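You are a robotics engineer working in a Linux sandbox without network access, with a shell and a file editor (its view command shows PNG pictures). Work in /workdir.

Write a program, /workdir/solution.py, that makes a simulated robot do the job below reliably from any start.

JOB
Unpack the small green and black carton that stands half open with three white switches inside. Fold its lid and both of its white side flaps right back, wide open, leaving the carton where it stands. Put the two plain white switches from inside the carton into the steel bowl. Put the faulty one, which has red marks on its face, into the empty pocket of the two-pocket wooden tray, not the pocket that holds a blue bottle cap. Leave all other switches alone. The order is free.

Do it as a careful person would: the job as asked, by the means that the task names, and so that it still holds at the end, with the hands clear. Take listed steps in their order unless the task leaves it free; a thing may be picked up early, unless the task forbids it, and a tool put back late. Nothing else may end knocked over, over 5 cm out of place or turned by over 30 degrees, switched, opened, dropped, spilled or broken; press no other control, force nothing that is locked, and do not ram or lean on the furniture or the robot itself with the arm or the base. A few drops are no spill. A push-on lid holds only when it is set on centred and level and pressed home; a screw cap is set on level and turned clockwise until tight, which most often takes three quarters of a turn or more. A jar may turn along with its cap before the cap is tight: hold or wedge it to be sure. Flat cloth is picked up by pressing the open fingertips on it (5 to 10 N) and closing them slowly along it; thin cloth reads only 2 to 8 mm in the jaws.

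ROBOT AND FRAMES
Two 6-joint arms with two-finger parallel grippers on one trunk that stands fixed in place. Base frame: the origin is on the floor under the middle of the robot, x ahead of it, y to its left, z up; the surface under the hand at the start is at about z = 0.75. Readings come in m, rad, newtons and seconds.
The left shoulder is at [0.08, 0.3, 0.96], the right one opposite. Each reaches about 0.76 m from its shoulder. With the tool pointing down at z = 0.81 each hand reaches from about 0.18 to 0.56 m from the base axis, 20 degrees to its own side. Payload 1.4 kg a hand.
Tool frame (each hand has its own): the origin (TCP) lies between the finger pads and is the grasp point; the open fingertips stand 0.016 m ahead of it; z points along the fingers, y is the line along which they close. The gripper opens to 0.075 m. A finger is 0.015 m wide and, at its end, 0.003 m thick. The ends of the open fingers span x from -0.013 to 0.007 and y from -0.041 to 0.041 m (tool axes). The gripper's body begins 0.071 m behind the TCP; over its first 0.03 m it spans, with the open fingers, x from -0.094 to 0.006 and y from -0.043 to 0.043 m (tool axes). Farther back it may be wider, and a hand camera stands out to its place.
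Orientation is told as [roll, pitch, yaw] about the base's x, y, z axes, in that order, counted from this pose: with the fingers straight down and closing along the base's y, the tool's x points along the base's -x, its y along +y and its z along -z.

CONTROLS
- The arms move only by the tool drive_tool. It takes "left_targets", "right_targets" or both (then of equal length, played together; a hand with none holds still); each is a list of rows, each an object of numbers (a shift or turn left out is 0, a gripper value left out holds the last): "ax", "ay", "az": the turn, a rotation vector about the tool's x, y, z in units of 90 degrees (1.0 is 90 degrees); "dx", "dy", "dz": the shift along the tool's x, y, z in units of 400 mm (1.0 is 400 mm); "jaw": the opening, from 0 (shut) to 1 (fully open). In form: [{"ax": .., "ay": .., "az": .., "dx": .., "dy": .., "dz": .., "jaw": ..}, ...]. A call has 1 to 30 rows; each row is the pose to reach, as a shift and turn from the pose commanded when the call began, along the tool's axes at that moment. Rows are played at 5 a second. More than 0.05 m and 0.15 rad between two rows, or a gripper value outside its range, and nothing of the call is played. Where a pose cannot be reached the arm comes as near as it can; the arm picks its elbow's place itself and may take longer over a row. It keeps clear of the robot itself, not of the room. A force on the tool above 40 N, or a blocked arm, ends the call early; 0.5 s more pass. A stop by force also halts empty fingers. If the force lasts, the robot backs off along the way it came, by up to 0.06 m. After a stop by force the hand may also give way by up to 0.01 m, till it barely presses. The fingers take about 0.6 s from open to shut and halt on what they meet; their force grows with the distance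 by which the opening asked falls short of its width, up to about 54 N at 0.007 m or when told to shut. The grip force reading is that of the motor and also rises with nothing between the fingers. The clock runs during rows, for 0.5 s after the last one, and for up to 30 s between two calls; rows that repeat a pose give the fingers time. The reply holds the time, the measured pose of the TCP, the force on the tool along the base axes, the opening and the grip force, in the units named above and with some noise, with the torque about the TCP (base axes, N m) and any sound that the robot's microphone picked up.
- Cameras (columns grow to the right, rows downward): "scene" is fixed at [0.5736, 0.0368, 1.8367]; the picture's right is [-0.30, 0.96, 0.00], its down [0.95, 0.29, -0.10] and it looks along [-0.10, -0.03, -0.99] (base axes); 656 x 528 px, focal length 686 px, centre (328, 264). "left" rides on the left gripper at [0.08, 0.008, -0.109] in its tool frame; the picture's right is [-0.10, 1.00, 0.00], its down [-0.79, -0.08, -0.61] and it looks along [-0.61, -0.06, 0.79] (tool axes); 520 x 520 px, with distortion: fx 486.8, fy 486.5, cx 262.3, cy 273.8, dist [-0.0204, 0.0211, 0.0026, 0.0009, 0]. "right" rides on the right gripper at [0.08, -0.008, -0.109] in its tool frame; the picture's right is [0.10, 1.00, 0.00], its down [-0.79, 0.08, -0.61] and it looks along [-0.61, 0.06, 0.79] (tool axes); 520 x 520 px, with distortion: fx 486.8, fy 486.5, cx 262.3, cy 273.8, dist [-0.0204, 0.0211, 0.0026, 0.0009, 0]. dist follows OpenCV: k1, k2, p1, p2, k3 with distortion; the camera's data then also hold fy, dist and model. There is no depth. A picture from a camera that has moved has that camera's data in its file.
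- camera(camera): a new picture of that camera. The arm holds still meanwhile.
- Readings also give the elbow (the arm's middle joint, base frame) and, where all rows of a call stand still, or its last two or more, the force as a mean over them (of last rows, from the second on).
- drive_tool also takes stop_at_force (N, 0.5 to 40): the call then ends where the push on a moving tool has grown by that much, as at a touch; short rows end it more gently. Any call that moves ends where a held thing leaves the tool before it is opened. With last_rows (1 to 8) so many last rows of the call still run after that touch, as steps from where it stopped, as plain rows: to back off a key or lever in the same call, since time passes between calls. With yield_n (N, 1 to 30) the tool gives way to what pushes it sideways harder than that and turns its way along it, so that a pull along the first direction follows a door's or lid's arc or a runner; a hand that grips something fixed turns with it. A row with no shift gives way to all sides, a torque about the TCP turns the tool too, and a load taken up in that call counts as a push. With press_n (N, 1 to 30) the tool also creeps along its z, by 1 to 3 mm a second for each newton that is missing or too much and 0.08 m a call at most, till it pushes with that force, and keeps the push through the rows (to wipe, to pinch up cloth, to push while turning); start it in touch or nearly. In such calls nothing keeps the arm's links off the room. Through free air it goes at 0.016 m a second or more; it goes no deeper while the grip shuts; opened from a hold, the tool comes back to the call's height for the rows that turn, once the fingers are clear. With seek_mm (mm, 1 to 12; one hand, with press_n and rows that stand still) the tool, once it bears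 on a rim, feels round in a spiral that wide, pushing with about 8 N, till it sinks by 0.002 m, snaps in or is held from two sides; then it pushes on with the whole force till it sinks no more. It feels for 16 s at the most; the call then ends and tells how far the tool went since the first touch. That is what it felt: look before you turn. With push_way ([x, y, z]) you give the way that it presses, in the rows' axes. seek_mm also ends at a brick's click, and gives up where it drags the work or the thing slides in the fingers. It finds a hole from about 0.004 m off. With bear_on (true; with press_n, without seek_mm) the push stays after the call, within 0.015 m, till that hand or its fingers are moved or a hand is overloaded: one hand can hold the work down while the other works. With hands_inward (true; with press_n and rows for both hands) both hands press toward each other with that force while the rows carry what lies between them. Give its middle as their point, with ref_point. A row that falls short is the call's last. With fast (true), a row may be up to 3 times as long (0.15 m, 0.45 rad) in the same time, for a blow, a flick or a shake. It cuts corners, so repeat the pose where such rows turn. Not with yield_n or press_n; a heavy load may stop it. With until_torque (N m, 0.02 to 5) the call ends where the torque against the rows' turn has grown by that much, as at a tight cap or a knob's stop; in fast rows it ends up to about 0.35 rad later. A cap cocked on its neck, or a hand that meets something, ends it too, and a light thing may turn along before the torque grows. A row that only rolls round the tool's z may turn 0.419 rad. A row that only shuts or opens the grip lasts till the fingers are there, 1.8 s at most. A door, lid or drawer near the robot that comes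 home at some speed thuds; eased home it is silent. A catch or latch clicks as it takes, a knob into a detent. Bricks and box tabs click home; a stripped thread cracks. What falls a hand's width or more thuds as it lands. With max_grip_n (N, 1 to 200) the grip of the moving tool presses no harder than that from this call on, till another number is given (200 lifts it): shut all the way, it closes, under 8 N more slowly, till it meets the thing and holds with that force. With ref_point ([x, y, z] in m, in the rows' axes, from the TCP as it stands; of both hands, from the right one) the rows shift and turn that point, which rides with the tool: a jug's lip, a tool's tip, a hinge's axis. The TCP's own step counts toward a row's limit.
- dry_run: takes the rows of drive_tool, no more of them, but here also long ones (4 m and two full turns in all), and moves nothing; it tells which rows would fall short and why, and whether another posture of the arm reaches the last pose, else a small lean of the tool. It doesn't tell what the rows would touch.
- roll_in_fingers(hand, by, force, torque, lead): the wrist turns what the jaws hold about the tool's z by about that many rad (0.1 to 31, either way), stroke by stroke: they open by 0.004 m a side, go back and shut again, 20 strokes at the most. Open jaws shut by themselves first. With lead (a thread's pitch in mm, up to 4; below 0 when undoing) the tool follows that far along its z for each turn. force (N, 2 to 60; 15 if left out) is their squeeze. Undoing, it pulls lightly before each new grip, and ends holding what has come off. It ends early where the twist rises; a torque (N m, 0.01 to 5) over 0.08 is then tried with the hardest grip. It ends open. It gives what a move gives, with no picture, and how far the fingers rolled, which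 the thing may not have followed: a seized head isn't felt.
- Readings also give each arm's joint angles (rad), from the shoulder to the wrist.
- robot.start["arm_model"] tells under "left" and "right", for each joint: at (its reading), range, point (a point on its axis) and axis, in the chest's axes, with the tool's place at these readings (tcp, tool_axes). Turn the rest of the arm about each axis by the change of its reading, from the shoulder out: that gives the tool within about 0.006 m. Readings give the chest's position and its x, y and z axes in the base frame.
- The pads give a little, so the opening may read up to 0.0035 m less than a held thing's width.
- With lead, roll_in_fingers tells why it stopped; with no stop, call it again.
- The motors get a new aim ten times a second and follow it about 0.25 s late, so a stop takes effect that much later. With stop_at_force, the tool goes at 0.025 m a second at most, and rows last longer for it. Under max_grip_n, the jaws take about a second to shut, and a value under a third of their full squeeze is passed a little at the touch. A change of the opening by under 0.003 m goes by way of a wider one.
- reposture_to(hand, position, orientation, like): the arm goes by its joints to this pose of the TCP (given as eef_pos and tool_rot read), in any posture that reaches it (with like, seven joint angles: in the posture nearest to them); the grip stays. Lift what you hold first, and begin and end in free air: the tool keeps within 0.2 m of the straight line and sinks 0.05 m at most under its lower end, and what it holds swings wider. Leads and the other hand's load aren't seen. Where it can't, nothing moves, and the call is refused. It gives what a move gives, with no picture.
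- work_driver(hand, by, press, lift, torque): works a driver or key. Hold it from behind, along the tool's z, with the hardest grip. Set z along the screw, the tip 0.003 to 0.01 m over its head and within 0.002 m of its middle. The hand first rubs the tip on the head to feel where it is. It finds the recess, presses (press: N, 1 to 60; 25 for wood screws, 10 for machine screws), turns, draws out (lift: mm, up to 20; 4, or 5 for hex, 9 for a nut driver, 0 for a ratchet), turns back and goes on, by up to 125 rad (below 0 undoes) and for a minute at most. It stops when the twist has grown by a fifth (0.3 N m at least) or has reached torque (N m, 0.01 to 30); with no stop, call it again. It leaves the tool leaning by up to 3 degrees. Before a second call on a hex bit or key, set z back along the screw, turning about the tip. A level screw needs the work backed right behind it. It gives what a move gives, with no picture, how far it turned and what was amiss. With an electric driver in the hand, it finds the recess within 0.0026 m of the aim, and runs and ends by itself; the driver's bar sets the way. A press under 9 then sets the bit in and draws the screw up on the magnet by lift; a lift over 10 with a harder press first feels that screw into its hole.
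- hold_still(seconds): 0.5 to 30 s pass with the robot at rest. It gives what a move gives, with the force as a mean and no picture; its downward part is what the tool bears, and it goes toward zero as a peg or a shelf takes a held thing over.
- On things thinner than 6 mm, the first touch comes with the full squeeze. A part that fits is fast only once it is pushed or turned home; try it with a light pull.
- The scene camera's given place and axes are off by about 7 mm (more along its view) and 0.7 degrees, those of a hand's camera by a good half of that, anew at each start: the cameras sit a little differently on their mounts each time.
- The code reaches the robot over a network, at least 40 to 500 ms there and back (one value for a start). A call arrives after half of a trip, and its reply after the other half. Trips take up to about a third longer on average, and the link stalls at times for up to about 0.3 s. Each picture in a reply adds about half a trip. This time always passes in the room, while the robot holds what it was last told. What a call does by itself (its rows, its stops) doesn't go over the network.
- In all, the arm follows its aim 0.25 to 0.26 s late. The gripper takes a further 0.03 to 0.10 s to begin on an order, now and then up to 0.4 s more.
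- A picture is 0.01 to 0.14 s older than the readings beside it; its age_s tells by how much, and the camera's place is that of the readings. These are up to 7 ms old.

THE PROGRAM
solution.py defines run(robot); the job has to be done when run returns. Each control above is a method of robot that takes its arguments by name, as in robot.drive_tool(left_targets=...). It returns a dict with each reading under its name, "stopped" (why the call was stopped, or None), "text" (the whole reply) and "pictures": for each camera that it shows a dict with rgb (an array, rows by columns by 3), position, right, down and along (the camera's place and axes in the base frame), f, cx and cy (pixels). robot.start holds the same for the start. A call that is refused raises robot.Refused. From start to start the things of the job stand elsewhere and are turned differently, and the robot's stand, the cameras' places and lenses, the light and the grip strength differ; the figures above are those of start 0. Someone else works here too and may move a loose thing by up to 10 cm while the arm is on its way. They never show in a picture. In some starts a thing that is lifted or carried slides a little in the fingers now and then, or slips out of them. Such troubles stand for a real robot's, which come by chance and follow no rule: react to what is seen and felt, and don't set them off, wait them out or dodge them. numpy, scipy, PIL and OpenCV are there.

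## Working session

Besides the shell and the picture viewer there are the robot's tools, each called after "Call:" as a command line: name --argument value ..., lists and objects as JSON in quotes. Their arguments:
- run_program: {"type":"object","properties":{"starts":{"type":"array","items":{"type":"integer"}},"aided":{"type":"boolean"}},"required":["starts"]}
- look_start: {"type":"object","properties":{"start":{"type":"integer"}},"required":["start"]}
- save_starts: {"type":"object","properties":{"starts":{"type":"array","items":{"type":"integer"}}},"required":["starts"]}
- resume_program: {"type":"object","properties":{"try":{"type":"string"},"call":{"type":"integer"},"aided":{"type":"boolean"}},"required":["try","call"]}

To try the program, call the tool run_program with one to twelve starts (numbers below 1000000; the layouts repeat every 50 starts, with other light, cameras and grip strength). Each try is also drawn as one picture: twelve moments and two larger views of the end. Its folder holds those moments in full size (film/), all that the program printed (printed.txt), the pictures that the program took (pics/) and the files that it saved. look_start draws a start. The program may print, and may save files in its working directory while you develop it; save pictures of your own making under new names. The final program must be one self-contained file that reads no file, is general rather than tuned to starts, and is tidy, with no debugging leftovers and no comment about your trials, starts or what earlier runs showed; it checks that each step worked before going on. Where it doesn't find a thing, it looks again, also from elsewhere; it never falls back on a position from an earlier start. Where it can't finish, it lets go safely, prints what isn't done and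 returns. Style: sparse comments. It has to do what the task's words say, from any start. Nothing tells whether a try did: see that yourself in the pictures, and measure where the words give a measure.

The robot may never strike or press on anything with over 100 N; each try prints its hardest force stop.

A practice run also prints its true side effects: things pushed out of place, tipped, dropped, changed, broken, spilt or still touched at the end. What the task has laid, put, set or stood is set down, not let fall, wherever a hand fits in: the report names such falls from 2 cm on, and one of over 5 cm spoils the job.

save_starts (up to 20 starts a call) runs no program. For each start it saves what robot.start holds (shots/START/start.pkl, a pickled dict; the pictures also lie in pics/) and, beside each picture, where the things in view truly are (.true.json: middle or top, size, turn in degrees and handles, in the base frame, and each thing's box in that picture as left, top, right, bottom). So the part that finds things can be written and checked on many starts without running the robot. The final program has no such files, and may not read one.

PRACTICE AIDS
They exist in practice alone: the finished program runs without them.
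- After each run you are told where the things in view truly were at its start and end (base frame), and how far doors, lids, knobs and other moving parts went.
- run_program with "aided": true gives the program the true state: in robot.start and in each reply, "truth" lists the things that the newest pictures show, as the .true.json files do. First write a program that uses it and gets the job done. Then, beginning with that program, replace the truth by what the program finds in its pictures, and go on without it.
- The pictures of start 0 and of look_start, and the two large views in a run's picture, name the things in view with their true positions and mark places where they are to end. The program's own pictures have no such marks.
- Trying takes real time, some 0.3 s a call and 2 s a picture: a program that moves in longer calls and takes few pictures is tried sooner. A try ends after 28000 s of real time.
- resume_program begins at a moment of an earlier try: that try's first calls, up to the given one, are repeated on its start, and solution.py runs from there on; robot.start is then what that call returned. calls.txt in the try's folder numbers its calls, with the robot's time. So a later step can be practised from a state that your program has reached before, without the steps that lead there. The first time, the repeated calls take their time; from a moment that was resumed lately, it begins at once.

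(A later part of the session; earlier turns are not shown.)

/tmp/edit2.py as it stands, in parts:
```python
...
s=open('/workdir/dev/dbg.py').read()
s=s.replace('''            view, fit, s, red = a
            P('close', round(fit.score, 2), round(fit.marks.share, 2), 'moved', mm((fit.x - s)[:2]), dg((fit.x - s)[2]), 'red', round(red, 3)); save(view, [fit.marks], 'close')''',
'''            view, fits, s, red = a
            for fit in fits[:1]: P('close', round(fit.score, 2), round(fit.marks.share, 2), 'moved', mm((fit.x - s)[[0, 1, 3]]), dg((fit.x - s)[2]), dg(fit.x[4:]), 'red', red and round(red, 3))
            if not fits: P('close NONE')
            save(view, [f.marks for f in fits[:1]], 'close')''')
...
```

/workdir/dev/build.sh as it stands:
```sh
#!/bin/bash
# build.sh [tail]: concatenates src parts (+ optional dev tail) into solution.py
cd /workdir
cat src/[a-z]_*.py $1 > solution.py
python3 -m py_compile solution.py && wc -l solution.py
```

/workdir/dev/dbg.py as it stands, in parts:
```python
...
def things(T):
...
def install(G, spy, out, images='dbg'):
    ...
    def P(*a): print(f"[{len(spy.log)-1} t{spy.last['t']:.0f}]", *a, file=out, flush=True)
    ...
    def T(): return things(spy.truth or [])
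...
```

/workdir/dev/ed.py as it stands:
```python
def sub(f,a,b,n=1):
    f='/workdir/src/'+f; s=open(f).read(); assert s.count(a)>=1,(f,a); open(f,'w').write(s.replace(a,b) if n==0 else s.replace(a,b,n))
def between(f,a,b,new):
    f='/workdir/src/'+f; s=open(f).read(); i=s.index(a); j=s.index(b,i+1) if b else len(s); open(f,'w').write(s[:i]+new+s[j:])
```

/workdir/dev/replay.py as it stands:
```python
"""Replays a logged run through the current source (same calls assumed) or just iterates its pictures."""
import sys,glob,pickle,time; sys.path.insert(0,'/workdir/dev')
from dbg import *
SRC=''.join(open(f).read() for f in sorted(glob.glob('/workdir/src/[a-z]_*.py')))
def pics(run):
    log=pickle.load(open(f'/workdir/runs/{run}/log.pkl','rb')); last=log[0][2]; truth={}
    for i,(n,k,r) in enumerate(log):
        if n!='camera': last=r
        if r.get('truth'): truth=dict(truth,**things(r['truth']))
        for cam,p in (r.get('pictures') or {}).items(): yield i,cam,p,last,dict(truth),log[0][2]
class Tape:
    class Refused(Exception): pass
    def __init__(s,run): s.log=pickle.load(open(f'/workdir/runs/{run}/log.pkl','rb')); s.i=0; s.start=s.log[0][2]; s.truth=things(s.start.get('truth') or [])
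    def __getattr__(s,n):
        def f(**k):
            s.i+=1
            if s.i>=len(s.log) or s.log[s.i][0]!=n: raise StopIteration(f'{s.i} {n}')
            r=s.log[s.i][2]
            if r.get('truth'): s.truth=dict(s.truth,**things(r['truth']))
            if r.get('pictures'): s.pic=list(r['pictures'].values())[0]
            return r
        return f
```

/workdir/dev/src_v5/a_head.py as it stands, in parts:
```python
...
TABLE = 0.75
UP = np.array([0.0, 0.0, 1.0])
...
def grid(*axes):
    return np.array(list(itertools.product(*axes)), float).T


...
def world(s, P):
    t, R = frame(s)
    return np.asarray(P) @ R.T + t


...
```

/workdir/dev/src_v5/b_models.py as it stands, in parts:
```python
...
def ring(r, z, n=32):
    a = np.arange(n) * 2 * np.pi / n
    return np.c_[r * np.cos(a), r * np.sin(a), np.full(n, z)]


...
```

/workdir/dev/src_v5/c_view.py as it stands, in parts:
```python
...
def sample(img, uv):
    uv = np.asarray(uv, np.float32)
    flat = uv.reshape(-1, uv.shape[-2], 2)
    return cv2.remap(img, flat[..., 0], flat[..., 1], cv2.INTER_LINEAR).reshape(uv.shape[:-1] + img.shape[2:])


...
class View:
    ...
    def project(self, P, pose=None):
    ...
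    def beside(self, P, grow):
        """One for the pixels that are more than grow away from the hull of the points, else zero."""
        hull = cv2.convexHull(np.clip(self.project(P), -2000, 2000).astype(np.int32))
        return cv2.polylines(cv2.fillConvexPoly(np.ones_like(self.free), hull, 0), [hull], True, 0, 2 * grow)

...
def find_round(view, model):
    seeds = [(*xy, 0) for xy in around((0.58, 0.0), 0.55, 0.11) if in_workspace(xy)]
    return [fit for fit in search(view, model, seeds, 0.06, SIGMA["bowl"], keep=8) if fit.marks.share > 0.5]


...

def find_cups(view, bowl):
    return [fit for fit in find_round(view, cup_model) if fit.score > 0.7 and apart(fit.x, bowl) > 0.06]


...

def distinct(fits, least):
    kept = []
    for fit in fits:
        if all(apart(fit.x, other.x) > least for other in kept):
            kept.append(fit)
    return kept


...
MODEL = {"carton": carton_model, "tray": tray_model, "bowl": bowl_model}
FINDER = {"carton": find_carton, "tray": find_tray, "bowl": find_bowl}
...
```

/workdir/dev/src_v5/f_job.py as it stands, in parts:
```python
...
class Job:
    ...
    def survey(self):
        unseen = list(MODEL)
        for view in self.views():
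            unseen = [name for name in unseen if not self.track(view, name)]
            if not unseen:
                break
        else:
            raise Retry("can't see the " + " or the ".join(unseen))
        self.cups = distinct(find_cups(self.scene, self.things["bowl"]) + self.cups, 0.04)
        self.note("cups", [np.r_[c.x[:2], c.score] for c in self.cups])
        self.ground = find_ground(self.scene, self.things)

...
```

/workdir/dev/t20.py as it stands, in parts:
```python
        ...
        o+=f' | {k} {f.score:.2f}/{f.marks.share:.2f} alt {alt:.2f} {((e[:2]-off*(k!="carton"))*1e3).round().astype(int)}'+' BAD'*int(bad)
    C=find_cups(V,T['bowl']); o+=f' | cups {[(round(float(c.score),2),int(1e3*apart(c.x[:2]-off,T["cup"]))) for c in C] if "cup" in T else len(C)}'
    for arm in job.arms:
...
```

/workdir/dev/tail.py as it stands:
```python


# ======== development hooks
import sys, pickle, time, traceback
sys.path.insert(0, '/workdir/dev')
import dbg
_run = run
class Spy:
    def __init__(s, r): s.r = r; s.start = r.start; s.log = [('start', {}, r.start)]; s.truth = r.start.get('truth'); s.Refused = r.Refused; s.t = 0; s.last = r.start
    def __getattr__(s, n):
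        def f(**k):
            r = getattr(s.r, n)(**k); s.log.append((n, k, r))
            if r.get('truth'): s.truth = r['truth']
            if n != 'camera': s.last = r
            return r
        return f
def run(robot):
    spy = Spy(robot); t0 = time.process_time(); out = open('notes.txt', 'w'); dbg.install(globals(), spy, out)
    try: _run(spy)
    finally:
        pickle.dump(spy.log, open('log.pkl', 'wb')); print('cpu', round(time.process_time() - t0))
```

```bash
cd /workdir; python3 - <<'E'
import sys; sys.path.insert(0,'dev')
from ed import *
between('c_view.py','def find_cups(','def distinct(','''def beside_things(view, things):
    """One for the pixels that are clear of the things, else zero."""
    points = [MODEL[name](s)[0][:, 0] for name, s in things.items()]
    return np.prod([view.beside(np.r_[P, P * [1, 1, 0] + TABLE * UP], 4) for P in points], axis=0)


def find_cups(view, things, earlier):
    """Small round things that stand clear of the known ones."""
    clear = beside_things(view, things)
    fits = [fit for fit in find_round(view, cup_model) if fit.score > 0.7] + earlier
    return distinct([fit for fit in fits if sample(clear, view.project(world(fit.x, ring(0.02, 0.075)))).mean() > 0.6], 0.04)


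def find_ground(view, things):
    """The ground's height under points: whatever is brighter than the table, and not known, is some low thing on it."""
    cell, corner = 0.005, np.array([0.1, -0.7])
    uv = view.project(np.c_[corner + cell * grid(range(180), range(280)).T, np.full(180 * 280, TABLE)].reshape(180, 280, 3))
    wood = np.median(sample(view.tone, view.project(world(things["carton"], ring(0.19, 0.0, 60)))))
    bright = (sample(view.free * beside_things(view, things) * (view.tone > wood + 0.45), uv) > 0.5).astype(np.uint8)
    bright = cv2.dilate(cv2.erode(bright, np.ones((5, 5), np.uint8)), np.ones((9, 9), np.uint8))

    def ground(P):
        i = np.clip(((P[..., :2] - corner) / cell + 0.5).astype(int), 0, np.array(bright.shape) - 1)
        return TABLE + 0.022 * bright[i[..., 0], i[..., 1]]
    return ground


''')
sub('f_job.py','distinct(find_cups(self.scene, self.things["bowl"]) + self.cups, 0.04)','find_cups(self.scene, self.things, self.cups)')
sub('../dev/t20.py',"find_cups(V,T['bowl'])","find_cups(V,{k:FINDER[k](V,{})[0].x for k in MODEL},[])")
E
cat dev/t16.py | head -30; cat > dev/t25.py <<'E'
"""Replays a logged run through the current source with notes."""
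import sys; sys.path.insert(0,'/workdir/dev')
from replay import *
import dbg
G={}; exec(SRC,G)
for run in sys.argv[1:]:
    tape=Tape(run)
    class Spy:
        truth=None
        @property
        def log(s): return tape.log[:tape.i+1]
        @property
        def last(s): return next(r for n,k,r in s.log[::-1] if n!='camera')
    dbg.install(G,Spy(),sys.stdout,'/tmp/dbg')
    try: G['run'](tape)
    except StopIteration as e: print('tape ends',e)
    except RuntimeError as e: print('tape ends',e)
E
python3 dev/t25.py 029_start306 | grep -E "cups|>>>|tape|at " | head -20; python3 dev/t20.py 5079 5003 0 21 13 | cut -c1-250
```

```text
"""Modelled clearances at the goal and at the reached pose, at 'at switch'/'at place' notes."""
import sys,io; sys.path.insert(0,'dev')
from replay import *
rn=sys.argv[1]; calls=list(map(int,sys.argv[2:]))
src=open(f'runs/{rn}/solution.py').read().split('# ======== dev')[0]; exec(src)
tape=Tape(rn); job=Job(tape); np.set_printoptions(suppress=True,linewidth=200)
def note(job,kind,*a):
    if kind in('at switch','at place','pushed') and tape.i in calls:
        arm=a[0]; print(tape.i,kind,getattr(a[1],'x',None), job.things['carton'])
        for tag,(p,R) in (('goal',arm.pose(arm.goal)),('reached',arm.pose())):
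            print(tag,(p*1e3).round(1),'axes',R.T.round(2).tolist())
            B=np.r_[finger_balls(arm.width),body_balls(arm.width)]; P=p+B[:,:3]@R.T; room=job.room()
            for k,pl in enumerate(room.plates):
                d=Room([pl]).distance(P,.06)-B[:,3]
                if d.min()<.012: print('   plate',k,(pl[0].mean(0)*1e3).round(),'gap',(d.min()*1e3).round(1),'ball',(B[d.argmin()]*1e3).round())
            d=Room([],room.rounds).distance(P,.06)-B[:,3]; print('   hand-rounds',(d.min()*1e3).round(1),(B[d.argmin()]*1e3).round())
        if tape.i==calls[-1]: sys.exit()
Job.note=note
job.run()
[7 t14] cups [[0.475 0.248 0.9  ]]
[17 t47] cups [[0.475 0.248 0.9  ]]
[27 t78] cups [[0.475 0.248 0.9  ]]
[37 t109] cups [[0.475 0.248 0.9  ]]
5079 med  58 | carton 0.66/0.84 alt 0.00 [ 7 20] | tray 0.84/0.85 alt 0.00 [5 4] | bowl 0.88/1.00 alt 0.00 [-4 -1] | cups [(1.0, 583), (0.8, 4)] | 0.81 [ 5  1 -6] | 0.79 [-1 -3 -3]Traceback (most recent call last):
  File "/workdir/dev/t25.py", line 15, in <module>
    try: G['run'](tape)
         ~~~~~~~~^^^^^^
  File "<string>", line 1496, in run
  File "<string>", line 1486, in run
  File "<string>", line 1470, in persist
  File "<string>", line 1439, in unpack
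  File "<string>", line 1435, in next_switch
  File "<string>", line 1335, in pick
  File "<string>", line 1244, in recognise
  File "<string>", line 1153, in look_at
  File "<string>", line 1085, in hand_view
  File "<string>", line 1061, in tool_view
KeyError: 'right'
Traceback (most recent call last):
  File "/workdir/dev/t20.py", line 19, in <module>
    C=find_cups(V,{k:FINDER[k](V,{})[0].x for k in MODEL},[]); o+=f' | cups {[(round(float(c.score),2),int(1e3*apart(c.x[:2]-off,T["cup"]))) for c in C] if "cup" in T else len(C)}'
                     ~~~~~~~~~~~~~~~^^^
IndexError: list index out of range
```

```bash
cd /workdir; sed -i 's/{k:FINDER\[k\](V,{})\[0\].x for k in MODEL}/{k:F[0].x for k in MODEL for F in [FINDER[k](V,{})] if F}/' dev/t20.py; python3 dev/t20.py 5003 0 21 13 | cut -c1-250; dev/build.sh dev/tail.py
```

```text
5003 med  60 | carton 0.57/0.83 alt 0.00 [-4 -2] | tray NONE | bowl 0.79/1.00 alt 0.34 [-1  4] | cups [(1.0, 576), (0.9, 4)] | 0.87 [ 5  4 -3] | 0.63 [ 6 -2  1]
0 med  89 | carton 0.74/0.71 alt 0.00 [ 6 -6] | tray 0.92/0.64 alt 0.00 [-1  2] | bowl 1.00/1.00 alt 0.33 [ 1 -3] | cups [(0.95, 643)] | 0.93 [-2 -2 -3] | 0.90 [-2 -1  1]
21 med  76 | carton 0.67/0.83 alt 0.00 [ 9 19] | tray 0.96/0.81 alt 0.00 [2 0] | bowl 0.78/0.58 alt 0.00 [-3  1] | cups [(1.0, 645), (0.93, 4)] | 0.94 [ 5 -2 -5] | 0.79 [-5 -1 -2]
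13 med  84 | carton 0.70/0.77 alt 0.00 [  9 -10] | tray 0.74/0.66 alt 0.00 [ 0 -4] | bowl 0.98/1.00 alt 0.00 [ 1 -1] | cups [(0.86, 605), (0.85, 1)] | 0.89 [2 1 2] | 0.85 [-1 -1 -3]
1517 solution.py
```

Call:
run_program --starts '[356,358,353,371,389,393,352,359,394,361,355,390]'

```text
start 356: the program ran to its end; ended at 333 s after 126 calls; force stops 0; side effects: none; picture: runs/030_start356/film.png
truly, at the start (base frame, m): small pale green carton lid middle [0.667, 0.03, 0.885], turned to 86.1 degrees (shut 0.0, open 170.0); small pale green carton left flap middle [0.618, 0.115, 0.842], turned to 64.9 degrees (shut 0.0, open 175.0); small pale green carton right flap middle [0.618, -0.055, 0.842], turned to 64.9 degrees (shut 0.0, open 175.0); red-crossed returned switch middle [0.611, 0.03, 0.76], turned 180.0 degrees; divided wooden tray near part top [0.615, -0.23, 0.755], turned -180.0 degrees; piano switch middle [0.611, 0.08, 0.76], turned 180.0 degrees; steel bowl middle [0.753, 0.241, 0.773], turned -166.0 degrees; piano switch middle [0.611, -0.02, 0.76], turned 180.0 degrees; plastic cup middle [0.491, 0.26, 0.788], turned -180.0 degrees; blue bottle cap middle [0.523, -0.23, 0.763], turned -180.0 degrees; divided wooden tray middle [0.571, -0.23, 0.777], turned -180.0 degrees; yellow duster middle [0.625, -0.404, 0.757], its own corners [[0.731, -0.328, 0.751], [0.51, -0.31, 0.753], [0.519, -0.486, 0.751], [0.703, -0.504, 0.751]], 67% lying open; kitchen scale middle [0.551, 0.49, 0.759], turned 180.0 degrees; kitchen scale tare button middle [0.496, 0.576, 0.769], slid to -0.0 (shut 0.0, open 0.002); piano switch rocker middle [0.611, 0.08, 0.771], turned to 0.0 degrees (shut 0.0, open 10.0); piano switch rocker middle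 [0.611, 0.03, 0.771], turned to 0.0 degrees (shut 0.0, open 10.0)
truly, at the end (base frame, m): small pale green carton lid middle [0.742, 0.03, 0.829], turned to 170.0 degrees (shut 0.0, open 170.0); small pale green carton left flap middle [0.618, 0.161, 0.816], turned to 174.3 degrees (shut 0.0, open 175.0); small pale green carton right flap middle [0.618, -0.101, 0.816], turned to 175.0 degrees (shut 0.0, open 175.0); red-crossed returned switch middle [0.612, -0.234, 0.763], turned -175.0 degrees; divided wooden tray near part top [0.615, -0.23, 0.755], turned 180.0 degrees; piano switch middle [0.751, 0.228, 0.765], turned 178.0 degrees; steel bowl middle [0.753, 0.241, 0.773], turned -166.0 degrees; piano switch middle [0.751, 0.257, 0.765], turned 178.0 degrees; plastic cup middle [0.491, 0.26, 0.788], turned -180.0 degrees; kitchen scale tare button middle [0.496, 0.576, 0.769], slid to -0.0 (shut 0.0, open 0.002); kitchen scale middle [0.551, 0.49, 0.759], turned 180.0 degrees; blue bottle cap middle [0.523, -0.23, 0.763], turned 180.0 degrees; divided wooden tray middle [0.571, -0.23, 0.777], turned 180.0 degrees; yellow duster middle [0.625, -0.404, 0.757], its own corners [[0.731, -0.328, 0.751], [0.51, -0.31, 0.753], [0.519, -0.486, 0.751], [0.703, -0.504, 0.751]], 67% lying open; piano switch rocker middle [0.612, -0.234, 0.774], turned to 0.0 degrees (shut 0.0, open 10.0)
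truly, parts that move: small pale green carton lid turns from 0 (shut) to 170 (open) degrees: 86.1 at the start, 86.1 to 170 on the way, 170 at the end; small pale green carton left flap turns from 0 (shut) to 175 (open) degrees: 64.9 at the start, 64.9 to 174.3 on the way, 174.3 at the end; small pale green carton right flap turns from 0 (shut) to 175 (open) degrees: 64.9 at the start, 64.9 to 175 on the way, 175 at the end; kitchen scale tare button slides from 0 (shut) to 2 (open) mm: -0 at the start, -0 to -0 on the way, -0 at the end; piano switch rocker turns from 0 (shut) to 10 (open) degrees: 0 at the start, 0 to 0 on the way, 0 at the end; piano switch rocker turns from 0 (shut) to 10 (open) degrees: 0 at the start, 0 to 0 on the way, -0 at the end; piano switch rocker turns from 0 (shut) to 10 (open) degrees: 0 at the start, 0 to 0 on the way, 0 at the end; piano switch rocker turns from 0 (shut) to 10 (open) degrees: 0 at the start, 0 to 0 on the way, 0 at the end
Done.
cpu 55

start 358: the program ran to its end; ended at 325 s after 127 calls; force stops 0; side effects: none; picture: runs/030_start358/film.png
truly, at the start (base frame, m): small pale green carton lid middle [0.683, -0.02, 0.885], turned to 86.1 degrees (shut 0.0, open 170.0); small pale green carton left flap middle [0.634, 0.065, 0.842], turned to 64.9 degrees (shut 0.0, open 175.0); small pale green carton right flap middle [0.634, -0.105, 0.842], turned to 64.9 degrees (shut 0.0, open 175.0); red-crossed returned switch middle [0.627, -0.02, 0.76], turned 180.0 degrees; divided wooden tray near part top [0.631, -0.28, 0.755], turned -180.0 degrees; piano switch middle [0.627, 0.03, 0.76], turned 180.0 degrees; steel bowl middle [0.779, 0.209, 0.773], turned 59.0 degrees; piano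 switch middle [0.627, -0.07, 0.76], turned 180.0 degrees; plastic cup middle [0.507, 0.21, 0.788], turned -180.0 degrees; blue bottle cap middle [0.539, -0.28, 0.763], turned -180.0 degrees; divided wooden tray middle [0.587, -0.28, 0.777], turned -180.0 degrees; kitchen scale middle [0.567, 0.44, 0.759], turned 180.0 degrees; kitchen scale tare button middle [0.512, 0.526, 0.769], slid to -0.0 (shut 0.0, open 0.002); yellow duster middle [0.625, -0.454, 0.757], its own corners [[0.731, -0.378, 0.751], [0.51, -0.36, 0.753], [0.519, -0.536, 0.751], [0.703, -0.554, 0.751]], 67% lying open; piano switch rocker middle [0.627, -0.07, 0.771], turned to 0.0 degrees (shut 0.0, open 10.0); piano switch rocker middle [0.627, 0.03, 0.771], turned to 0.0 degrees (shut 0.0, open 10.0)
truly, at the end (base frame, m): small pale green carton lid middle [0.758, -0.02, 0.829], turned to 170.0 degrees (shut 0.0, open 170.0); small pale green carton left flap middle [0.634, 0.111, 0.816], turned to 175.0 degrees (shut 0.0, open 175.0); small pale green carton right flap middle [0.634, -0.151, 0.816], turned to 175.0 degrees (shut 0.0, open 175.0); red-crossed returned switch middle [0.633, -0.279, 0.763], turned -176.0 degrees; divided wooden tray near part top [0.631, -0.28, 0.755], turned 180.0 degrees; piano switch middle [0.773, 0.228, 0.765], turned 164.0 degrees; steel bowl middle [0.776, 0.21, 0.773], turned 58.0 degrees; piano switch middle [0.769, 0.197, 0.765], turned 163.0 degrees; kitchen scale tare button middle [0.512, 0.526, 0.769], slid to -0.0 (shut 0.0, open 0.002); plastic cup middle [0.507, 0.21, 0.788], turned -180.0 degrees; blue bottle cap middle [0.539, -0.28, 0.763], turned 180.0 degrees; kitchen scale middle [0.567, 0.44, 0.759], turned 180.0 degrees; divided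 wooden tray middle [0.587, -0.28, 0.777], turned 180.0 degrees; yellow duster middle [0.625, -0.454, 0.757], its own corners [[0.731, -0.378, 0.751], [0.51, -0.36, 0.753], [0.519, -0.536, 0.751], [0.703, -0.554, 0.751]], 67% lying open; piano switch rocker middle [0.633, -0.279, 0.774], turned to 0.0 degrees (shut 0.0, open 10.0)
truly, parts that move: small pale green carton lid turns from 0 (shut) to 170 (open) degrees: 86.1 at the start, 86.1 to 170 on the way, 170 at the end; small pale green carton left flap turns from 0 (shut) to 175 (open) degrees: 64.9 at the start, 64.9 to 175 on the way, 175 at the end; small pale green carton right flap turns from 0 (shut) to 175 (open) degrees: 64.9 at the start, 64.9 to 175 on the way, 175 at the end; kitchen scale tare button slides from 0 (shut) to 2 (open) mm: -0 at the start, -0 to -0 on the way, -0 at the end; piano switch rocker turns from 0 (shut) to 10 (open) degrees: 0 at the start, 0 to 0 on the way, 0 at the end; piano switch rocker turns from 0 (shut) to 10 (open) degrees: 0 at the start, 0 to 0 on the way, 0 at the end; piano switch rocker turns from 0 (shut) to 10 (open) degrees: 0 at the start, 0 to 0 on the way, 0 at the end; piano switch rocker turns from 0 (shut) to 10 (open) degrees: 0 at the start, 0 to 0 on the way, 0 at the end
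Done.
cpu 54

start 353: the program ran to its end; ended at 426 s after 170 calls; force stops 0; side effects: none; picture: runs/030_start353/film.png
truly, at the start (base frame, m): small pale green carton lid middle [0.683, -0.07, 0.885], turned to 86.1 degrees (shut 0.0, open 170.0); small pale green carton left flap middle [0.634, 0.015, 0.842], turned to 64.9 degrees (shut 0.0, open 175.0); small pale green carton right flap middle [0.634, -0.155, 0.842], turned to 64.9 degrees (shut 0.0, open 175.0); red-crossed returned switch middle [0.627, -0.07, 0.76], turned 180.0 degrees; divided wooden tray near part top [0.631, -0.33, 0.755], turned -180.0 degrees; piano switch middle [0.627, -0.02, 0.76], turned 180.0 degrees; steel bowl middle [0.66, 0.174, 0.773], turned 94.0 degrees; piano switch middle [0.627, -0.12, 0.76], turned 180.0 degrees; blue bottle cap middle [0.539, -0.33, 0.763], turned -180.0 degrees; plastic cup middle [0.507, 0.16, 0.788], turned -180.0 degrees; divided wooden tray middle [0.587, -0.33, 0.777], turned -180.0 degrees; kitchen scale middle [0.567, 0.39, 0.759], turned 180.0 degrees; kitchen scale tare button middle [0.512, 0.476, 0.769], slid to -0.0 (shut 0.0, open 0.002); piano switch rocker middle [0.627, -0.12, 0.771], turned to 0.0 degrees (shut 0.0, open 10.0); yellow duster middle [0.625, -0.504, 0.757], its own corners [[0.731, -0.428, 0.751], [0.51, -0.41, 0.753], [0.519, -0.586, 0.751], [0.703, -0.604, 0.751]], 67% lying open; small pale green carton middle [0.627, -0.07, 0.782], turned -90.0 degrees
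truly, at the end (base frame, m): small pale green carton lid middle [0.757, -0.07, 0.831], turned to 168.2 degrees (shut 0.0, open 170.0); small pale green carton left flap middle [0.634, 0.061, 0.816], turned to 175.0 degrees (shut 0.0, open 175.0); small pale green carton right flap middle [0.634, -0.201, 0.817], turned to 172.5 degrees (shut 0.0, open 175.0); red-crossed returned switch middle [0.632, -0.329, 0.763], turned 177.0 degrees; divided wooden tray near part top [0.631, -0.33, 0.755], turned -180.0 degrees; piano switch middle [0.665, 0.193, 0.765], turned 164.0 degrees; steel bowl middle [0.66, 0.174, 0.773], turned 94.0 degrees; piano switch middle [0.653, 0.162, 0.767], turned 137.0 degrees; kitchen scale tare button middle [0.512, 0.476, 0.769], slid to -0.0 (shut 0.0, open 0.002); blue bottle cap middle [0.539, -0.33, 0.763], turned -180.0 degrees; kitchen scale middle [0.567, 0.39, 0.759], turned 180.0 degrees; divided wooden tray middle [0.587, -0.33, 0.777], turned -180.0 degrees; plastic cup middle [0.507, 0.16, 0.788], turned -180.0 degrees; piano switch rocker middle [0.632, -0.329, 0.774], turned to 0.0 degrees (shut 0.0, open 10.0); yellow duster middle [0.625, -0.504, 0.757], its own corners [[0.731, -0.428, 0.751], [0.51, -0.41, 0.753], [0.519, -0.586, 0.751], [0.703, -0.604, 0.751]], 67% lying open
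truly, parts that move: small pale green carton lid turns from 0 (shut) to 170 (open) degrees: 86.1 at the start, 86.1 to 168.2 on the way, 168.2 at the end; small pale green carton left flap turns from 0 (shut) to 175 (open) degrees: 64.9 at the start, 64.9 to 175 on the way, 175 at the end; small pale green carton right flap turns from 0 (shut) to 175 (open) degrees: 64.9 at the start, 64.9 to 172.5 on the way, 172.5 at the end; kitchen scale tare button slides from 0 (shut) to 2 (open) mm: -0 at the start, -0 to -0 on the way, -0 at the end; piano switch rocker turns from 0 (shut) to 10 (open) degrees: 0 at the start, 0 to 0 on the way, 0 at the end; piano switch rocker turns from 0 (shut) to 10 (open) degrees: 0 at the start, 0 to 0 on the way, 0 at the end; piano switch rocker turns from 0 (shut) to 10 (open) degrees: 0 at the start, 0 to 0 on the way, 0 at the end; piano switch rocker turns from 0 (shut) to 10 (open) degrees: 0 at the start, 0 to 0 on the way, 0 at the end
Done.
cpu 71

start 371: the program ran to its end; ended at 330 s after 131 calls; force stops 0; side effects: none; picture: runs/030_start371/film.png
truly, at the start (base frame, m): small pale green carton lid middle [0.566, 0.03, 0.885], turned to 86.1 degrees (shut 0.0, open 170.0); small pale green carton left flap middle [0.517, 0.115, 0.842], turned to 64.9 degrees (shut 0.0, open 175.0); small pale green carton right flap middle [0.517, -0.055, 0.842], turned to 64.9 degrees (shut 0.0, open 175.0); red-crossed returned switch middle [0.51, 0.03, 0.76], turned 180.0 degrees; divided wooden tray near part top [0.514, -0.23, 0.755], turned -180.0 degrees; piano switch middle [0.51, 0.08, 0.76], turned 180.0 degrees; steel bowl middle [0.517, 0.229, 0.773], turned -165.0 degrees; piano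 switch middle [0.51, -0.02, 0.76], turned 180.0 degrees; plastic cup middle [0.39, 0.26, 0.788], turned -180.0 degrees; blue bottle cap middle [0.422, -0.23, 0.763], turned -180.0 degrees; divided wooden tray middle [0.47, -0.23, 0.777], turned -180.0 degrees; kitchen scale middle [0.45, 0.49, 0.759], turned -180.0 degrees; yellow duster middle [0.575, -0.454, 0.757], its own corners [[0.681, -0.378, 0.751], [0.46, -0.36, 0.753], [0.469, -0.536, 0.751], [0.653, -0.554, 0.751]], 67% lying open; piano switch rocker middle [0.51, 0.08, 0.771], turned to 0.0 degrees (shut 0.0, open 10.0); piano switch rocker middle [0.51, 0.03, 0.771], turned to 0.0 degrees (shut 0.0, open 10.0); small pale green carton middle [0.51, 0.03, 0.782], turned -90.0 degrees
truly, at the end (base frame, m): small pale green carton lid middle [0.64, 0.03, 0.831], turned to 168.3 degrees (shut 0.0, open 170.0); small pale green carton left flap middle [0.516, 0.16, 0.818], turned to 171.6 degrees (shut 0.0, open 175.0); small pale green carton right flap middle [0.517, -0.102, 0.816], turned to 174.5 degrees (shut 0.0, open 175.0); red-crossed returned switch middle [0.515, -0.229, 0.763], turned -173.0 degrees; divided wooden tray near part top [0.514, -0.23, 0.755], turned -180.0 degrees; piano switch middle [0.5, 0.224, 0.765], turned 132.0 degrees; steel bowl middle [0.517, 0.229, 0.773], turned -165.0 degrees; piano switch middle [0.528, 0.244, 0.765], turned 129.0 degrees; plastic cup middle [0.39, 0.26, 0.788], turned -180.0 degrees; kitchen scale middle [0.45, 0.49, 0.759], turned -180.0 degrees; blue bottle cap middle [0.422, -0.23, 0.763], turned -180.0 degrees; divided wooden tray middle [0.47, -0.23, 0.777], turned -180.0 degrees; piano switch rocker middle [0.5, 0.224, 0.776], turned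 to 0.0 degrees (shut 0.0, open 10.0); piano switch rocker middle [0.515, -0.229, 0.774], turned to 0.0 degrees (shut 0.0, open 10.0); piano switch rocker middle [0.528, 0.244, 0.776], turned to 0.0 degrees (shut 0.0, open 10.0); yellow duster middle [0.575, -0.454, 0.757], its own corners [[0.681, -0.378, 0.751], [0.46, -0.36, 0.753], [0.469, -0.536, 0.751], [0.653, -0.554, 0.751]], 67% lying open
truly, parts that move: small pale green carton lid turns from 0 (shut) to 170 (open) degrees: 86.1 at the start, 86.1 to 168.3 on the way, 168.3 at the end; small pale green carton left flap turns from 0 (shut) to 175 (open) degrees: 64.9 at the start, 64.9 to 171.6 on the way, 171.6 at the end; small pale green carton right flap turns from 0 (shut) to 175 (open) degrees: 64.9 at the start, 64.9 to 174.5 on the way, 174.5 at the end; piano switch rocker turns from 0 (shut) to 10 (open) degrees: 0 at the start, 0 to 0 on the way, 0 at the end; piano switch rocker turns from 0 (shut) to 10 (open) degrees: 0 at the start, 0 to 0 on the way, 0 at the end; piano switch rocker turns from 0 (shut) to 10 (open) degrees: 0 at the start, 0 to 0 on the way, 0 at the end; piano switch rocker turns from 0 (shut) to 10 (open) degrees: 0 at the start, 0 to 0 on the way, 0 at the end; piano switch rocker turns from 0 (shut) to 10 (open) degrees: -0 at the start, -0 to -0 on the way, -0 at the end
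Looking again: the switch has moved
Done.
cpu 64

start 389: the program ran to its end; ended at 348 s after 125 calls; force stops 0; side effects: none; picture: runs/030_start389/film.png
truly, at the start (base frame, m): small pale green carton lid middle [0.64, 0.03, 0.885], turned to 86.1 degrees (shut 0.0, open 170.0); small pale green carton left flap middle [0.591, 0.115, 0.842], turned to 64.9 degrees (shut 0.0, open 175.0); small pale green carton right flap middle [0.591, -0.055, 0.842], turned to 64.9 degrees (shut 0.0, open 175.0); red-crossed returned switch middle [0.584, 0.03, 0.76], turned 180.0 degrees; divided wooden tray near part top [0.588, -0.23, 0.755], turned -180.0 degrees; piano switch middle [0.584, 0.08, 0.76], turned 180.0 degrees; steel bowl middle [0.603, 0.225, 0.773], turned 174.0 degrees; piano switch middle [0.584, -0.02, 0.76], turned 180.0 degrees; plastic cup middle [0.464, 0.26, 0.788], turned -180.0 degrees; blue bottle cap middle [0.496, -0.23, 0.763], turned -180.0 degrees; divided wooden tray middle [0.544, -0.23, 0.777], turned -180.0 degrees; yellow duster middle [0.575, -0.404, 0.757], its own corners [[0.681, -0.328, 0.751], [0.46, -0.31, 0.753], [0.469, -0.486, 0.751], [0.653, -0.504, 0.751]], 67% lying open; kitchen scale middle [0.524, 0.49, 0.759], turned 180.0 degrees; piano switch rocker middle [0.584, 0.08, 0.771], turned to 0.0 degrees (shut 0.0, open 10.0); yellow insulating tape middle [0.722, -0.275, 0.777], turned -180.0 degrees; red insulating tape middle [0.715, -0.266, 0.759], turned -180.0 degrees
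truly, at the end (base frame, m): small pale green carton lid middle [0.715, 0.03, 0.829], turned to 170.0 degrees (shut 0.0, open 170.0); small pale green carton left flap middle [0.591, 0.161, 0.816], turned to 174.1 degrees (shut 0.0, open 175.0); small pale green carton right flap middle [0.591, -0.101, 0.817], turned to 173.5 degrees (shut 0.0, open 175.0); red-crossed returned switch middle [0.589, -0.228, 0.763], turned -175.0 degrees; divided wooden tray near part top [0.588, -0.23, 0.755], turned -180.0 degrees; piano switch middle [0.616, 0.233, 0.765], turned 116.0 degrees; steel bowl middle [0.603, 0.225, 0.773], turned 174.0 degrees; piano switch middle [0.584, 0.218, 0.765], turned 125.0 degrees; plastic cup middle [0.464, 0.26, 0.788], turned -180.0 degrees; kitchen scale middle [0.524, 0.49, 0.759], turned 180.0 degrees; blue bottle cap middle [0.496, -0.23, 0.763], turned -180.0 degrees; yellow duster middle [0.575, -0.404, 0.757], its own corners [[0.681, -0.328, 0.751], [0.46, -0.31, 0.753], [0.469, -0.486, 0.751], [0.653, -0.504, 0.751]], 67% lying open; divided wooden tray middle [0.544, -0.23, 0.777], turned -180.0 degrees; piano switch rocker middle [0.589, -0.228, 0.774], turned to 0.0 degrees (shut 0.0, open 10.0); piano switch rocker middle [0.584, 0.218, 0.776], turned to 0.0 degrees (shut 0.0, open 10.0); piano switch rocker middle [0.616, 0.233, 0.776], turned to 0.0 degrees (shut 0.0, open 10.0)
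truly, parts that move: small pale green carton lid turns from 0 (shut) to 170 (open) degrees: 86.1 at the start, 86.1 to 170 on the way, 170 at the end; small pale green carton left flap turns from 0 (shut) to 175 (open) degrees: 64.9 at the start, 64.9 to 174.1 on the way, 174.1 at the end; small pale green carton right flap turns from 0 (shut) to 175 (open) degrees: 64.9 at the start, 64.9 to 173.5 on the way, 173.5 at the end; piano switch rocker turns from 0 (shut) to 10 (open) degrees: 0 at the start, 0 to 0 on the way, 0 at the end; piano switch rocker turns from 0 (shut) to 10 (open) degrees: 0 at the start, 0 to 0 on the way, 0 at the end; piano switch rocker turns from 0 (shut) to 10 (open) degrees: 0 at the start, 0 to 0 on the way, 0 at the end; piano switch rocker turns from 0 (shut) to 10 (open) degrees: 0 at the start, 0 to 0 on the way, 0 at the end; piano switch rocker turns from 0 (shut) to 10 (open) degrees: 0 at the start, 0 to 0 on the way, 0 at the end
Done.
cpu 56

start 393: the program ran to its end; ended at 315 s after 126 calls; force stops 0; side effects: none; picture: runs/030_start393/film.png
truly, at the start (base frame, m): small pale green carton lid middle [0.596, -0.02, 0.885], turned to 86.1 degrees (shut 0.0, open 170.0); small pale green carton left flap middle [0.547, 0.065, 0.842], turned to 64.9 degrees (shut 0.0, open 175.0); small pale green carton right flap middle [0.547, -0.105, 0.842], turned to 64.9 degrees (shut 0.0, open 175.0); red-crossed returned switch middle [0.54, -0.02, 0.76], turned 180.0 degrees; divided wooden tray near part top [0.544, -0.28, 0.755], turned -180.0 degrees; piano switch middle [0.54, 0.03, 0.76], turned 180.0 degrees; steel bowl middle [0.548, 0.2, 0.773], turned 108.0 degrees; piano switch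 middle [0.54, -0.07, 0.76], turned 180.0 degrees; blue bottle cap middle [0.452, -0.28, 0.763], turned -180.0 degrees; plastic cup middle [0.42, 0.21, 0.788], turned -180.0 degrees; divided wooden tray middle [0.5, -0.28, 0.777], turned -180.0 degrees; kitchen scale middle [0.48, 0.44, 0.759], turned 180.0 degrees; yellow duster middle [0.575, -0.454, 0.757], its own corners [[0.681, -0.378, 0.751], [0.46, -0.36, 0.753], [0.469, -0.536, 0.751], [0.653, -0.554, 0.751]], 67% lying open; piano switch rocker middle [0.54, -0.07, 0.771], turned to 0.0 degrees (shut 0.0, open 10.0); piano switch rocker middle [0.54, 0.03, 0.771], turned to 0.0 degrees (shut 0.0, open 10.0); piano switch rocker middle [0.54, -0.02, 0.771], turned to 0.0 degrees (shut 0.0, open 10.0)
truly, at the end (base frame, m): small pale green carton lid middle [0.671, -0.02, 0.83], turned to 169.6 degrees (shut 0.0, open 170.0); small pale green carton left flap middle [0.547, 0.111, 0.816], turned to 175.0 degrees (shut 0.0, open 175.0); small pale green carton right flap middle [0.547, -0.151, 0.817], turned to 172.5 degrees (shut 0.0, open 175.0); red-crossed returned switch middle [0.546, -0.28, 0.763], turned -176.0 degrees; divided wooden tray near part top [0.544, -0.28, 0.755], turned 180.0 degrees; piano switch middle [0.545, 0.183, 0.765], turned 166.0 degrees; steel bowl middle [0.548, 0.2, 0.773], turned 108.0 degrees; piano switch middle [0.552, 0.219, 0.765], turned 173.0 degrees; blue bottle cap middle [0.452, -0.28, 0.763], turned 180.0 degrees; kitchen scale middle [0.48, 0.44, 0.759], turned 180.0 degrees; plastic cup middle [0.42, 0.21, 0.788], turned -180.0 degrees; divided wooden tray middle [0.5, -0.28, 0.777], turned 180.0 degrees; piano switch rocker middle [0.546, -0.28, 0.774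], turned to 0.0 degrees (shut 0.0, open 10.0); yellow duster middle [0.575, -0.454, 0.757], its own corners [[0.681, -0.378, 0.751], [0.46, -0.36, 0.753], [0.469, -0.536, 0.751], [0.653, -0.554, 0.751]], 67% lying open; piano switch rocker middle [0.552, 0.219, 0.776], turned to 0.0 degrees (shut 0.0, open 10.0); piano switch rocker middle [0.545, 0.183, 0.776], turned to 0.0 degrees (shut 0.0, open 10.0)
truly, parts that move: small pale green carton lid turns from 0 (shut) to 170 (open) degrees: 86.1 at the start, 86.1 to 169.6 on the way, 169.6 at the end; small pale green carton left flap turns from 0 (shut) to 175 (open) degrees: 64.9 at the start, 64.9 to 175 on the way, 175 at the end; small pale green carton right flap turns from 0 (shut) to 175 (open) degrees: 64.9 at the start, 64.9 to 172.5 on the way, 172.5 at the end; piano switch rocker turns from 0 (shut) to 10 (open) degrees: 0 at the start, 0 to 0 on the way, 0 at the end; piano switch rocker turns from 0 (shut) to 10 (open) degrees: 0 at the start, 0 to 0 on the way, -0 at the end; piano switch rocker turns from 0 (shut) to 10 (open) degrees: 0 at the start, 0 to 0 on the way, 0 at the end; piano switch rocker turns from 0 (shut) to 10 (open) degrees: 0 at the start, 0 to 0 on the way, 0 at the end; piano switch rocker turns from 0 (shut) to 10 (open) degrees: 0 at the start, 0 to 0 on the way, 0 at the end
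Done.
cpu 57

start 352: the program ran to its end; ended at 330 s after 140 calls; force stops 0; side effects: none; picture: runs/030_start352/film.png
truly, at the start (base frame, m): small pale green carton lid middle [0.607, -0.02, 0.885], turned to 86.1 degrees (shut 0.0, open 170.0); small pale green carton left flap middle [0.558, 0.065, 0.842], turned to 64.9 degrees (shut 0.0, open 175.0); small pale green carton right flap middle [0.558, -0.105, 0.842], turned to 64.9 degrees (shut 0.0, open 175.0); red-crossed returned switch middle [0.551, -0.02, 0.76], turned 180.0 degrees; divided wooden tray near part top [0.555, -0.28, 0.755], turned -180.0 degrees; piano switch middle [0.551, 0.03, 0.76], turned 180.0 degrees; steel bowl middle [0.585, 0.181, 0.773], turned -23.0 degrees; piano switch middle [0.551, -0.07, 0.76], turned 180.0 degrees; blue bottle cap middle [0.463, -0.28, 0.763], turned -180.0 degrees; plastic cup middle [0.431, 0.21, 0.788], turned -180.0 degrees; divided wooden tray middle [0.511, -0.28, 0.777], turned -180.0 degrees; kitchen scale middle [0.491, 0.44, 0.759], turned 180.0 degrees; piano switch rocker middle [0.551, -0.07, 0.771], turned to 0.0 degrees (shut 0.0, open 10.0); piano switch rocker middle [0.551, 0.03, 0.771], turned to 0.0 degrees (shut 0.0, open 10.0); piano switch rocker middle [0.551, -0.02, 0.771], turned to 0.0 degrees (shut 0.0, open 10.0); small pale green carton middle [0.551, -0.02, 0.782], turned -90.0 degrees
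truly, at the end (base frame, m): small pale green carton lid middle [0.682, -0.02, 0.83], turned to 169.5 degrees (shut 0.0, open 170.0); small pale green carton left flap middle [0.558, 0.111, 0.816], turned to 175.0 degrees (shut 0.0, open 175.0); small pale green carton right flap middle [0.558, -0.151, 0.816], turned to 174.0 degrees (shut 0.0, open 175.0); red-crossed returned switch middle [0.558, -0.278, 0.763], turned -177.0 degrees; divided wooden tray near part top [0.555, -0.28, 0.755], turned -180.0 degrees; piano switch middle [0.568, 0.175, 0.765], turned 122.0 degrees; steel bowl middle [0.585, 0.181, 0.773], turned -23.0 degrees; piano switch middle [0.598, 0.195, 0.765], turned 136.0 degrees; kitchen scale tare button middle [0.436, 0.526, 0.769], slid to -0.0 (shut 0.0, open 0.002); blue bottle cap middle [0.463, -0.28, 0.763], turned 180.0 degrees; kitchen scale middle [0.491, 0.44, 0.759], turned 180.0 degrees; plastic cup middle [0.431, 0.21, 0.788], turned -180.0 degrees; divided wooden tray middle [0.511, -0.28, 0.777], turned -180.0 degrees; piano switch rocker middle [0.558, -0.278, 0.774], turned to 0.0 degrees (shut 0.0, open 10.0); piano switch rocker middle [0.568, 0.175, 0.776], turned to 0.0 degrees (shut 0.0, open 10.0); piano switch rocker middle [0.598, 0.195, 0.776], turned to 0.0 degrees (shut 0.0, open 10.0)
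truly, parts that move: small pale green carton lid turns from 0 (shut) to 170 (open) degrees: 86.1 at the start, 86.1 to 169.5 on the way, 169.5 at the end; small pale green carton left flap turns from 0 (shut) to 175 (open) degrees: 64.9 at the start, 64.9 to 175 on the way, 175 at the end; small pale green carton right flap turns from 0 (shut) to 175 (open) degrees: 64.9 at the start, 64.9 to 174 on the way, 174 at the end; piano switch rocker turns from 0 (shut) to 10 (open) degrees: 0 at the start, 0 to 0 on the way, 0 at the end; piano switch rocker turns from 0 (shut) to 10 (open) degrees: 0 at the start, 0 to 0 on the way, 0 at the end; piano switch rocker turns from 0 (shut) to 10 (open) degrees: 0 at the start, 0 to 0 on the way, 0 at the end; kitchen scale tare button slides from 0 (shut) to 2 (open) mm: -0 at the start, -0 to -0 on the way, -0 at the end; piano switch rocker turns from 0 (shut) to 10 (open) degrees: 0 at the start, 0 to 0 on the way, 0 at the end
Looking again: the fingers missed the switch
Done.
cpu 63

start 359: the program ran to its end; ended at 311 s after 124 calls; force stops 0; side effects: none; picture: runs/030_start359/film.png
truly, at the start (base frame, m): small pale green carton lid middle [0.621, -0.02, 0.885], turned to 86.1 degrees (shut 0.0, open 170.0); small pale green carton left flap middle [0.572, 0.065, 0.842], turned to 64.9 degrees (shut 0.0, open 175.0); small pale green carton right flap middle [0.572, -0.105, 0.842], turned to 64.9 degrees (shut 0.0, open 175.0); red-crossed returned switch middle [0.565, -0.02, 0.76], turned 180.0 degrees; divided wooden tray near part top [0.569, -0.28, 0.755], turned -180.0 degrees; piano switch middle [0.565, 0.03, 0.76], turned 180.0 degrees; steel bowl middle [0.66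, 0.163, 0.773], turned -88.0 degrees; piano switch middle [0.565, -0.07, 0.76], turned 180.0 degrees; blue bottle cap middle [0.477, -0.28, 0.763], turned -180.0 degrees; plastic cup middle [0.445, 0.21, 0.788], turned -180.0 degrees; divided wooden tray middle [0.525, -0.28, 0.777], turned -180.0 degrees; kitchen scale middle [0.505, 0.44, 0.759], turned 180.0 degrees; yellow duster middle [0.575, -0.454, 0.757], its own corners [[0.681, -0.378, 0.751], [0.46, -0.36, 0.753], [0.469, -0.536, 0.751], [0.653, -0.554, 0.751]], 67% lying open; piano switch rocker middle [0.565, -0.07, 0.771], turned to 0.0 degrees (shut 0.0, open 10.0); piano switch rocker middle [0.565, 0.03, 0.771], turned to 0.0 degrees (shut 0.0, open 10.0); red insulating tape middle [0.715, -0.316, 0.759], turned -180.0 degrees
truly, at the end (base frame, m): small pale green carton lid middle [0.696, -0.02, 0.831], turned to 168.7 degrees (shut 0.0, open 170.0); small pale green carton left flap middle [0.572, 0.111, 0.816], turned to 175.0 degrees (shut 0.0, open 175.0); small pale green carton right flap middle [0.572, -0.151, 0.816], turned to 174.5 degrees (shut 0.0, open 175.0); red-crossed returned switch middle [0.57, -0.279, 0.763], turned -177.0 degrees; divided wooden tray near part top [0.569, -0.28, 0.755], turned -180.0 degrees; piano switch middle [0.669, 0.144, 0.765], turned -149.0 degrees; steel bowl middle [0.66, 0.163, 0.773], turned -88.0 degrees; piano switch middle [0.653, 0.18, 0.765], turned -163.0 degrees; blue bottle cap middle [0.477, -0.28, 0.763], turned -180.0 degrees; kitchen scale middle [0.505, 0.44, 0.759], turned 180.0 degrees; plastic cup middle [0.445, 0.21, 0.788], turned -180.0 degrees; divided wooden tray middle [0.525, -0.28, 0.777], turned -180.0 degrees;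 yellow duster middle [0.575, -0.454, 0.757], its own corners [[0.681, -0.378, 0.751], [0.46, -0.36, 0.753], [0.469, -0.536, 0.751], [0.653, -0.554, 0.751]], 67% lying open; piano switch rocker middle [0.57, -0.279, 0.774], turned to 0.0 degrees (shut 0.0, open 10.0)
truly, parts that move: small pale green carton lid turns from 0 (shut) to 170 (open) degrees: 86.1 at the start, 86.1 to 168.7 on the way, 168.7 at the end; small pale green carton left flap turns from 0 (shut) to 175 (open) degrees: 64.9 at the start, 64.9 to 175 on the way, 175 at the end; small pale green carton right flap turns from 0 (shut) to 175 (open) degrees: 64.9 at the start, 64.9 to 174.5 on the way, 174.5 at the end; piano switch rocker turns from 0 (shut) to 10 (open) degrees: 0 at the start, 0 to 0 on the way, 0 at the end; piano switch rocker turns from 0 (shut) to 10 (open) degrees: 0 at the start, 0 to 0 on the way, 0 at the end; piano switch rocker turns from 0 (shut) to 10 (open) degrees: 0 at the start, 0 to 0 on the way, 0 at the end; piano switch rocker turns from 0 (shut) to 10 (open) degrees: 0 at the start, 0 to 0 on the way, 0 at the end; piano switch rocker turns from 0 (shut) to 10 (open) degrees: 0 at the start, 0 to 0 on the way, 0 at the end
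Done.
cpu 55

start 394: the program ran to its end; ended at 322 s after 126 calls; force stops 0; side effects: none; picture: runs/030_start394/film.png
truly, at the start (base frame, m): small pale green carton lid middle [0.602, -0.07, 0.885], turned to 86.1 degrees (shut 0.0, open 170.0); small pale green carton left flap middle [0.553, 0.015, 0.842], turned to 64.9 degrees (shut 0.0, open 175.0); small pale green carton right flap middle [0.553, -0.155, 0.842], turned to 64.9 degrees (shut 0.0, open 175.0); red-crossed returned switch middle [0.546, -0.07, 0.76], turned 180.0 degrees; divided wooden tray near part top [0.55, -0.33, 0.755], turned -180.0 degrees; piano switch middle [0.546, -0.02, 0.76], turned 180.0 degrees; steel bowl middle [0.641, 0.122, 0.773], turned -83.0 degrees; piano switch middle [0.546, -0.12, 0.76], turned 180.0 degrees; blue bottle cap middle [0.458, -0.33, 0.763], turned -180.0 degrees; divided wooden tray middle [0.506, -0.33, 0.777], turned -180.0 degrees; plastic cup middle [0.426, 0.16, 0.788], turned -180.0 degrees; kitchen scale middle [0.486, 0.39, 0.759], turned 180.0 degrees; kitchen scale tare button middle [0.431, 0.476, 0.769], slid to -0.0 (shut 0.0, open 0.002); piano switch rocker middle [0.546, -0.12, 0.771], turned to 0.0 degrees (shut 0.0, open 10.0); yellow duster middle [0.575, -0.504, 0.757], its own corners [[0.681, -0.428, 0.751], [0.46, -0.41, 0.753], [0.469, -0.586, 0.751], [0.653, -0.604, 0.751]], 67% lying open; piano switch rocker middle [0.546, -0.07, 0.771], turned to 0.0 degrees (shut 0.0, open 10.0)
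truly, at the end (base frame, m): small pale green carton lid middle [0.677, -0.07, 0.829], turned to 170.0 degrees (shut 0.0, open 170.0); small pale green carton left flap middle [0.553, 0.061, 0.816], turned to 174.5 degrees (shut 0.0, open 175.0); small pale green carton right flap middle [0.553, -0.201, 0.816], turned to 175.0 degrees (shut 0.0, open 175.0); red-crossed returned switch middle [0.552, -0.331, 0.763], turned 177.0 degrees; divided wooden tray near part top [0.55, -0.33, 0.755], turned 180.0 degrees; piano switch middle [0.644, 0.141, 0.765], turned 173.0 degrees; steel bowl middle [0.641, 0.122, 0.773], turned -83.0 degrees; piano switch middle [0.641, 0.106, 0.765], turned 168.0 degrees; kitchen scale tare button middle [0.431, 0.476, 0.769], slid to -0.0 (shut 0.0, open 0.002); blue bottle cap middle [0.458, -0.33, 0.763], turned 180.0 degrees; kitchen scale middle [0.486, 0.39, 0.759], turned 180.0 degrees; divided wooden tray middle [0.506, -0.33, 0.777], turned 180.0 degrees; plastic cup middle [0.426, 0.16, 0.788], turned -180.0 degrees; piano switch rocker middle [0.552, -0.331, 0.774], turned to 0.0 degrees (shut 0.0, open 10.0); yellow duster middle [0.575, -0.504, 0.757], its own corners [[0.681, -0.428, 0.751], [0.46, -0.41, 0.753], [0.469, -0.586, 0.751], [0.653, -0.604, 0.751]], 67% lying open
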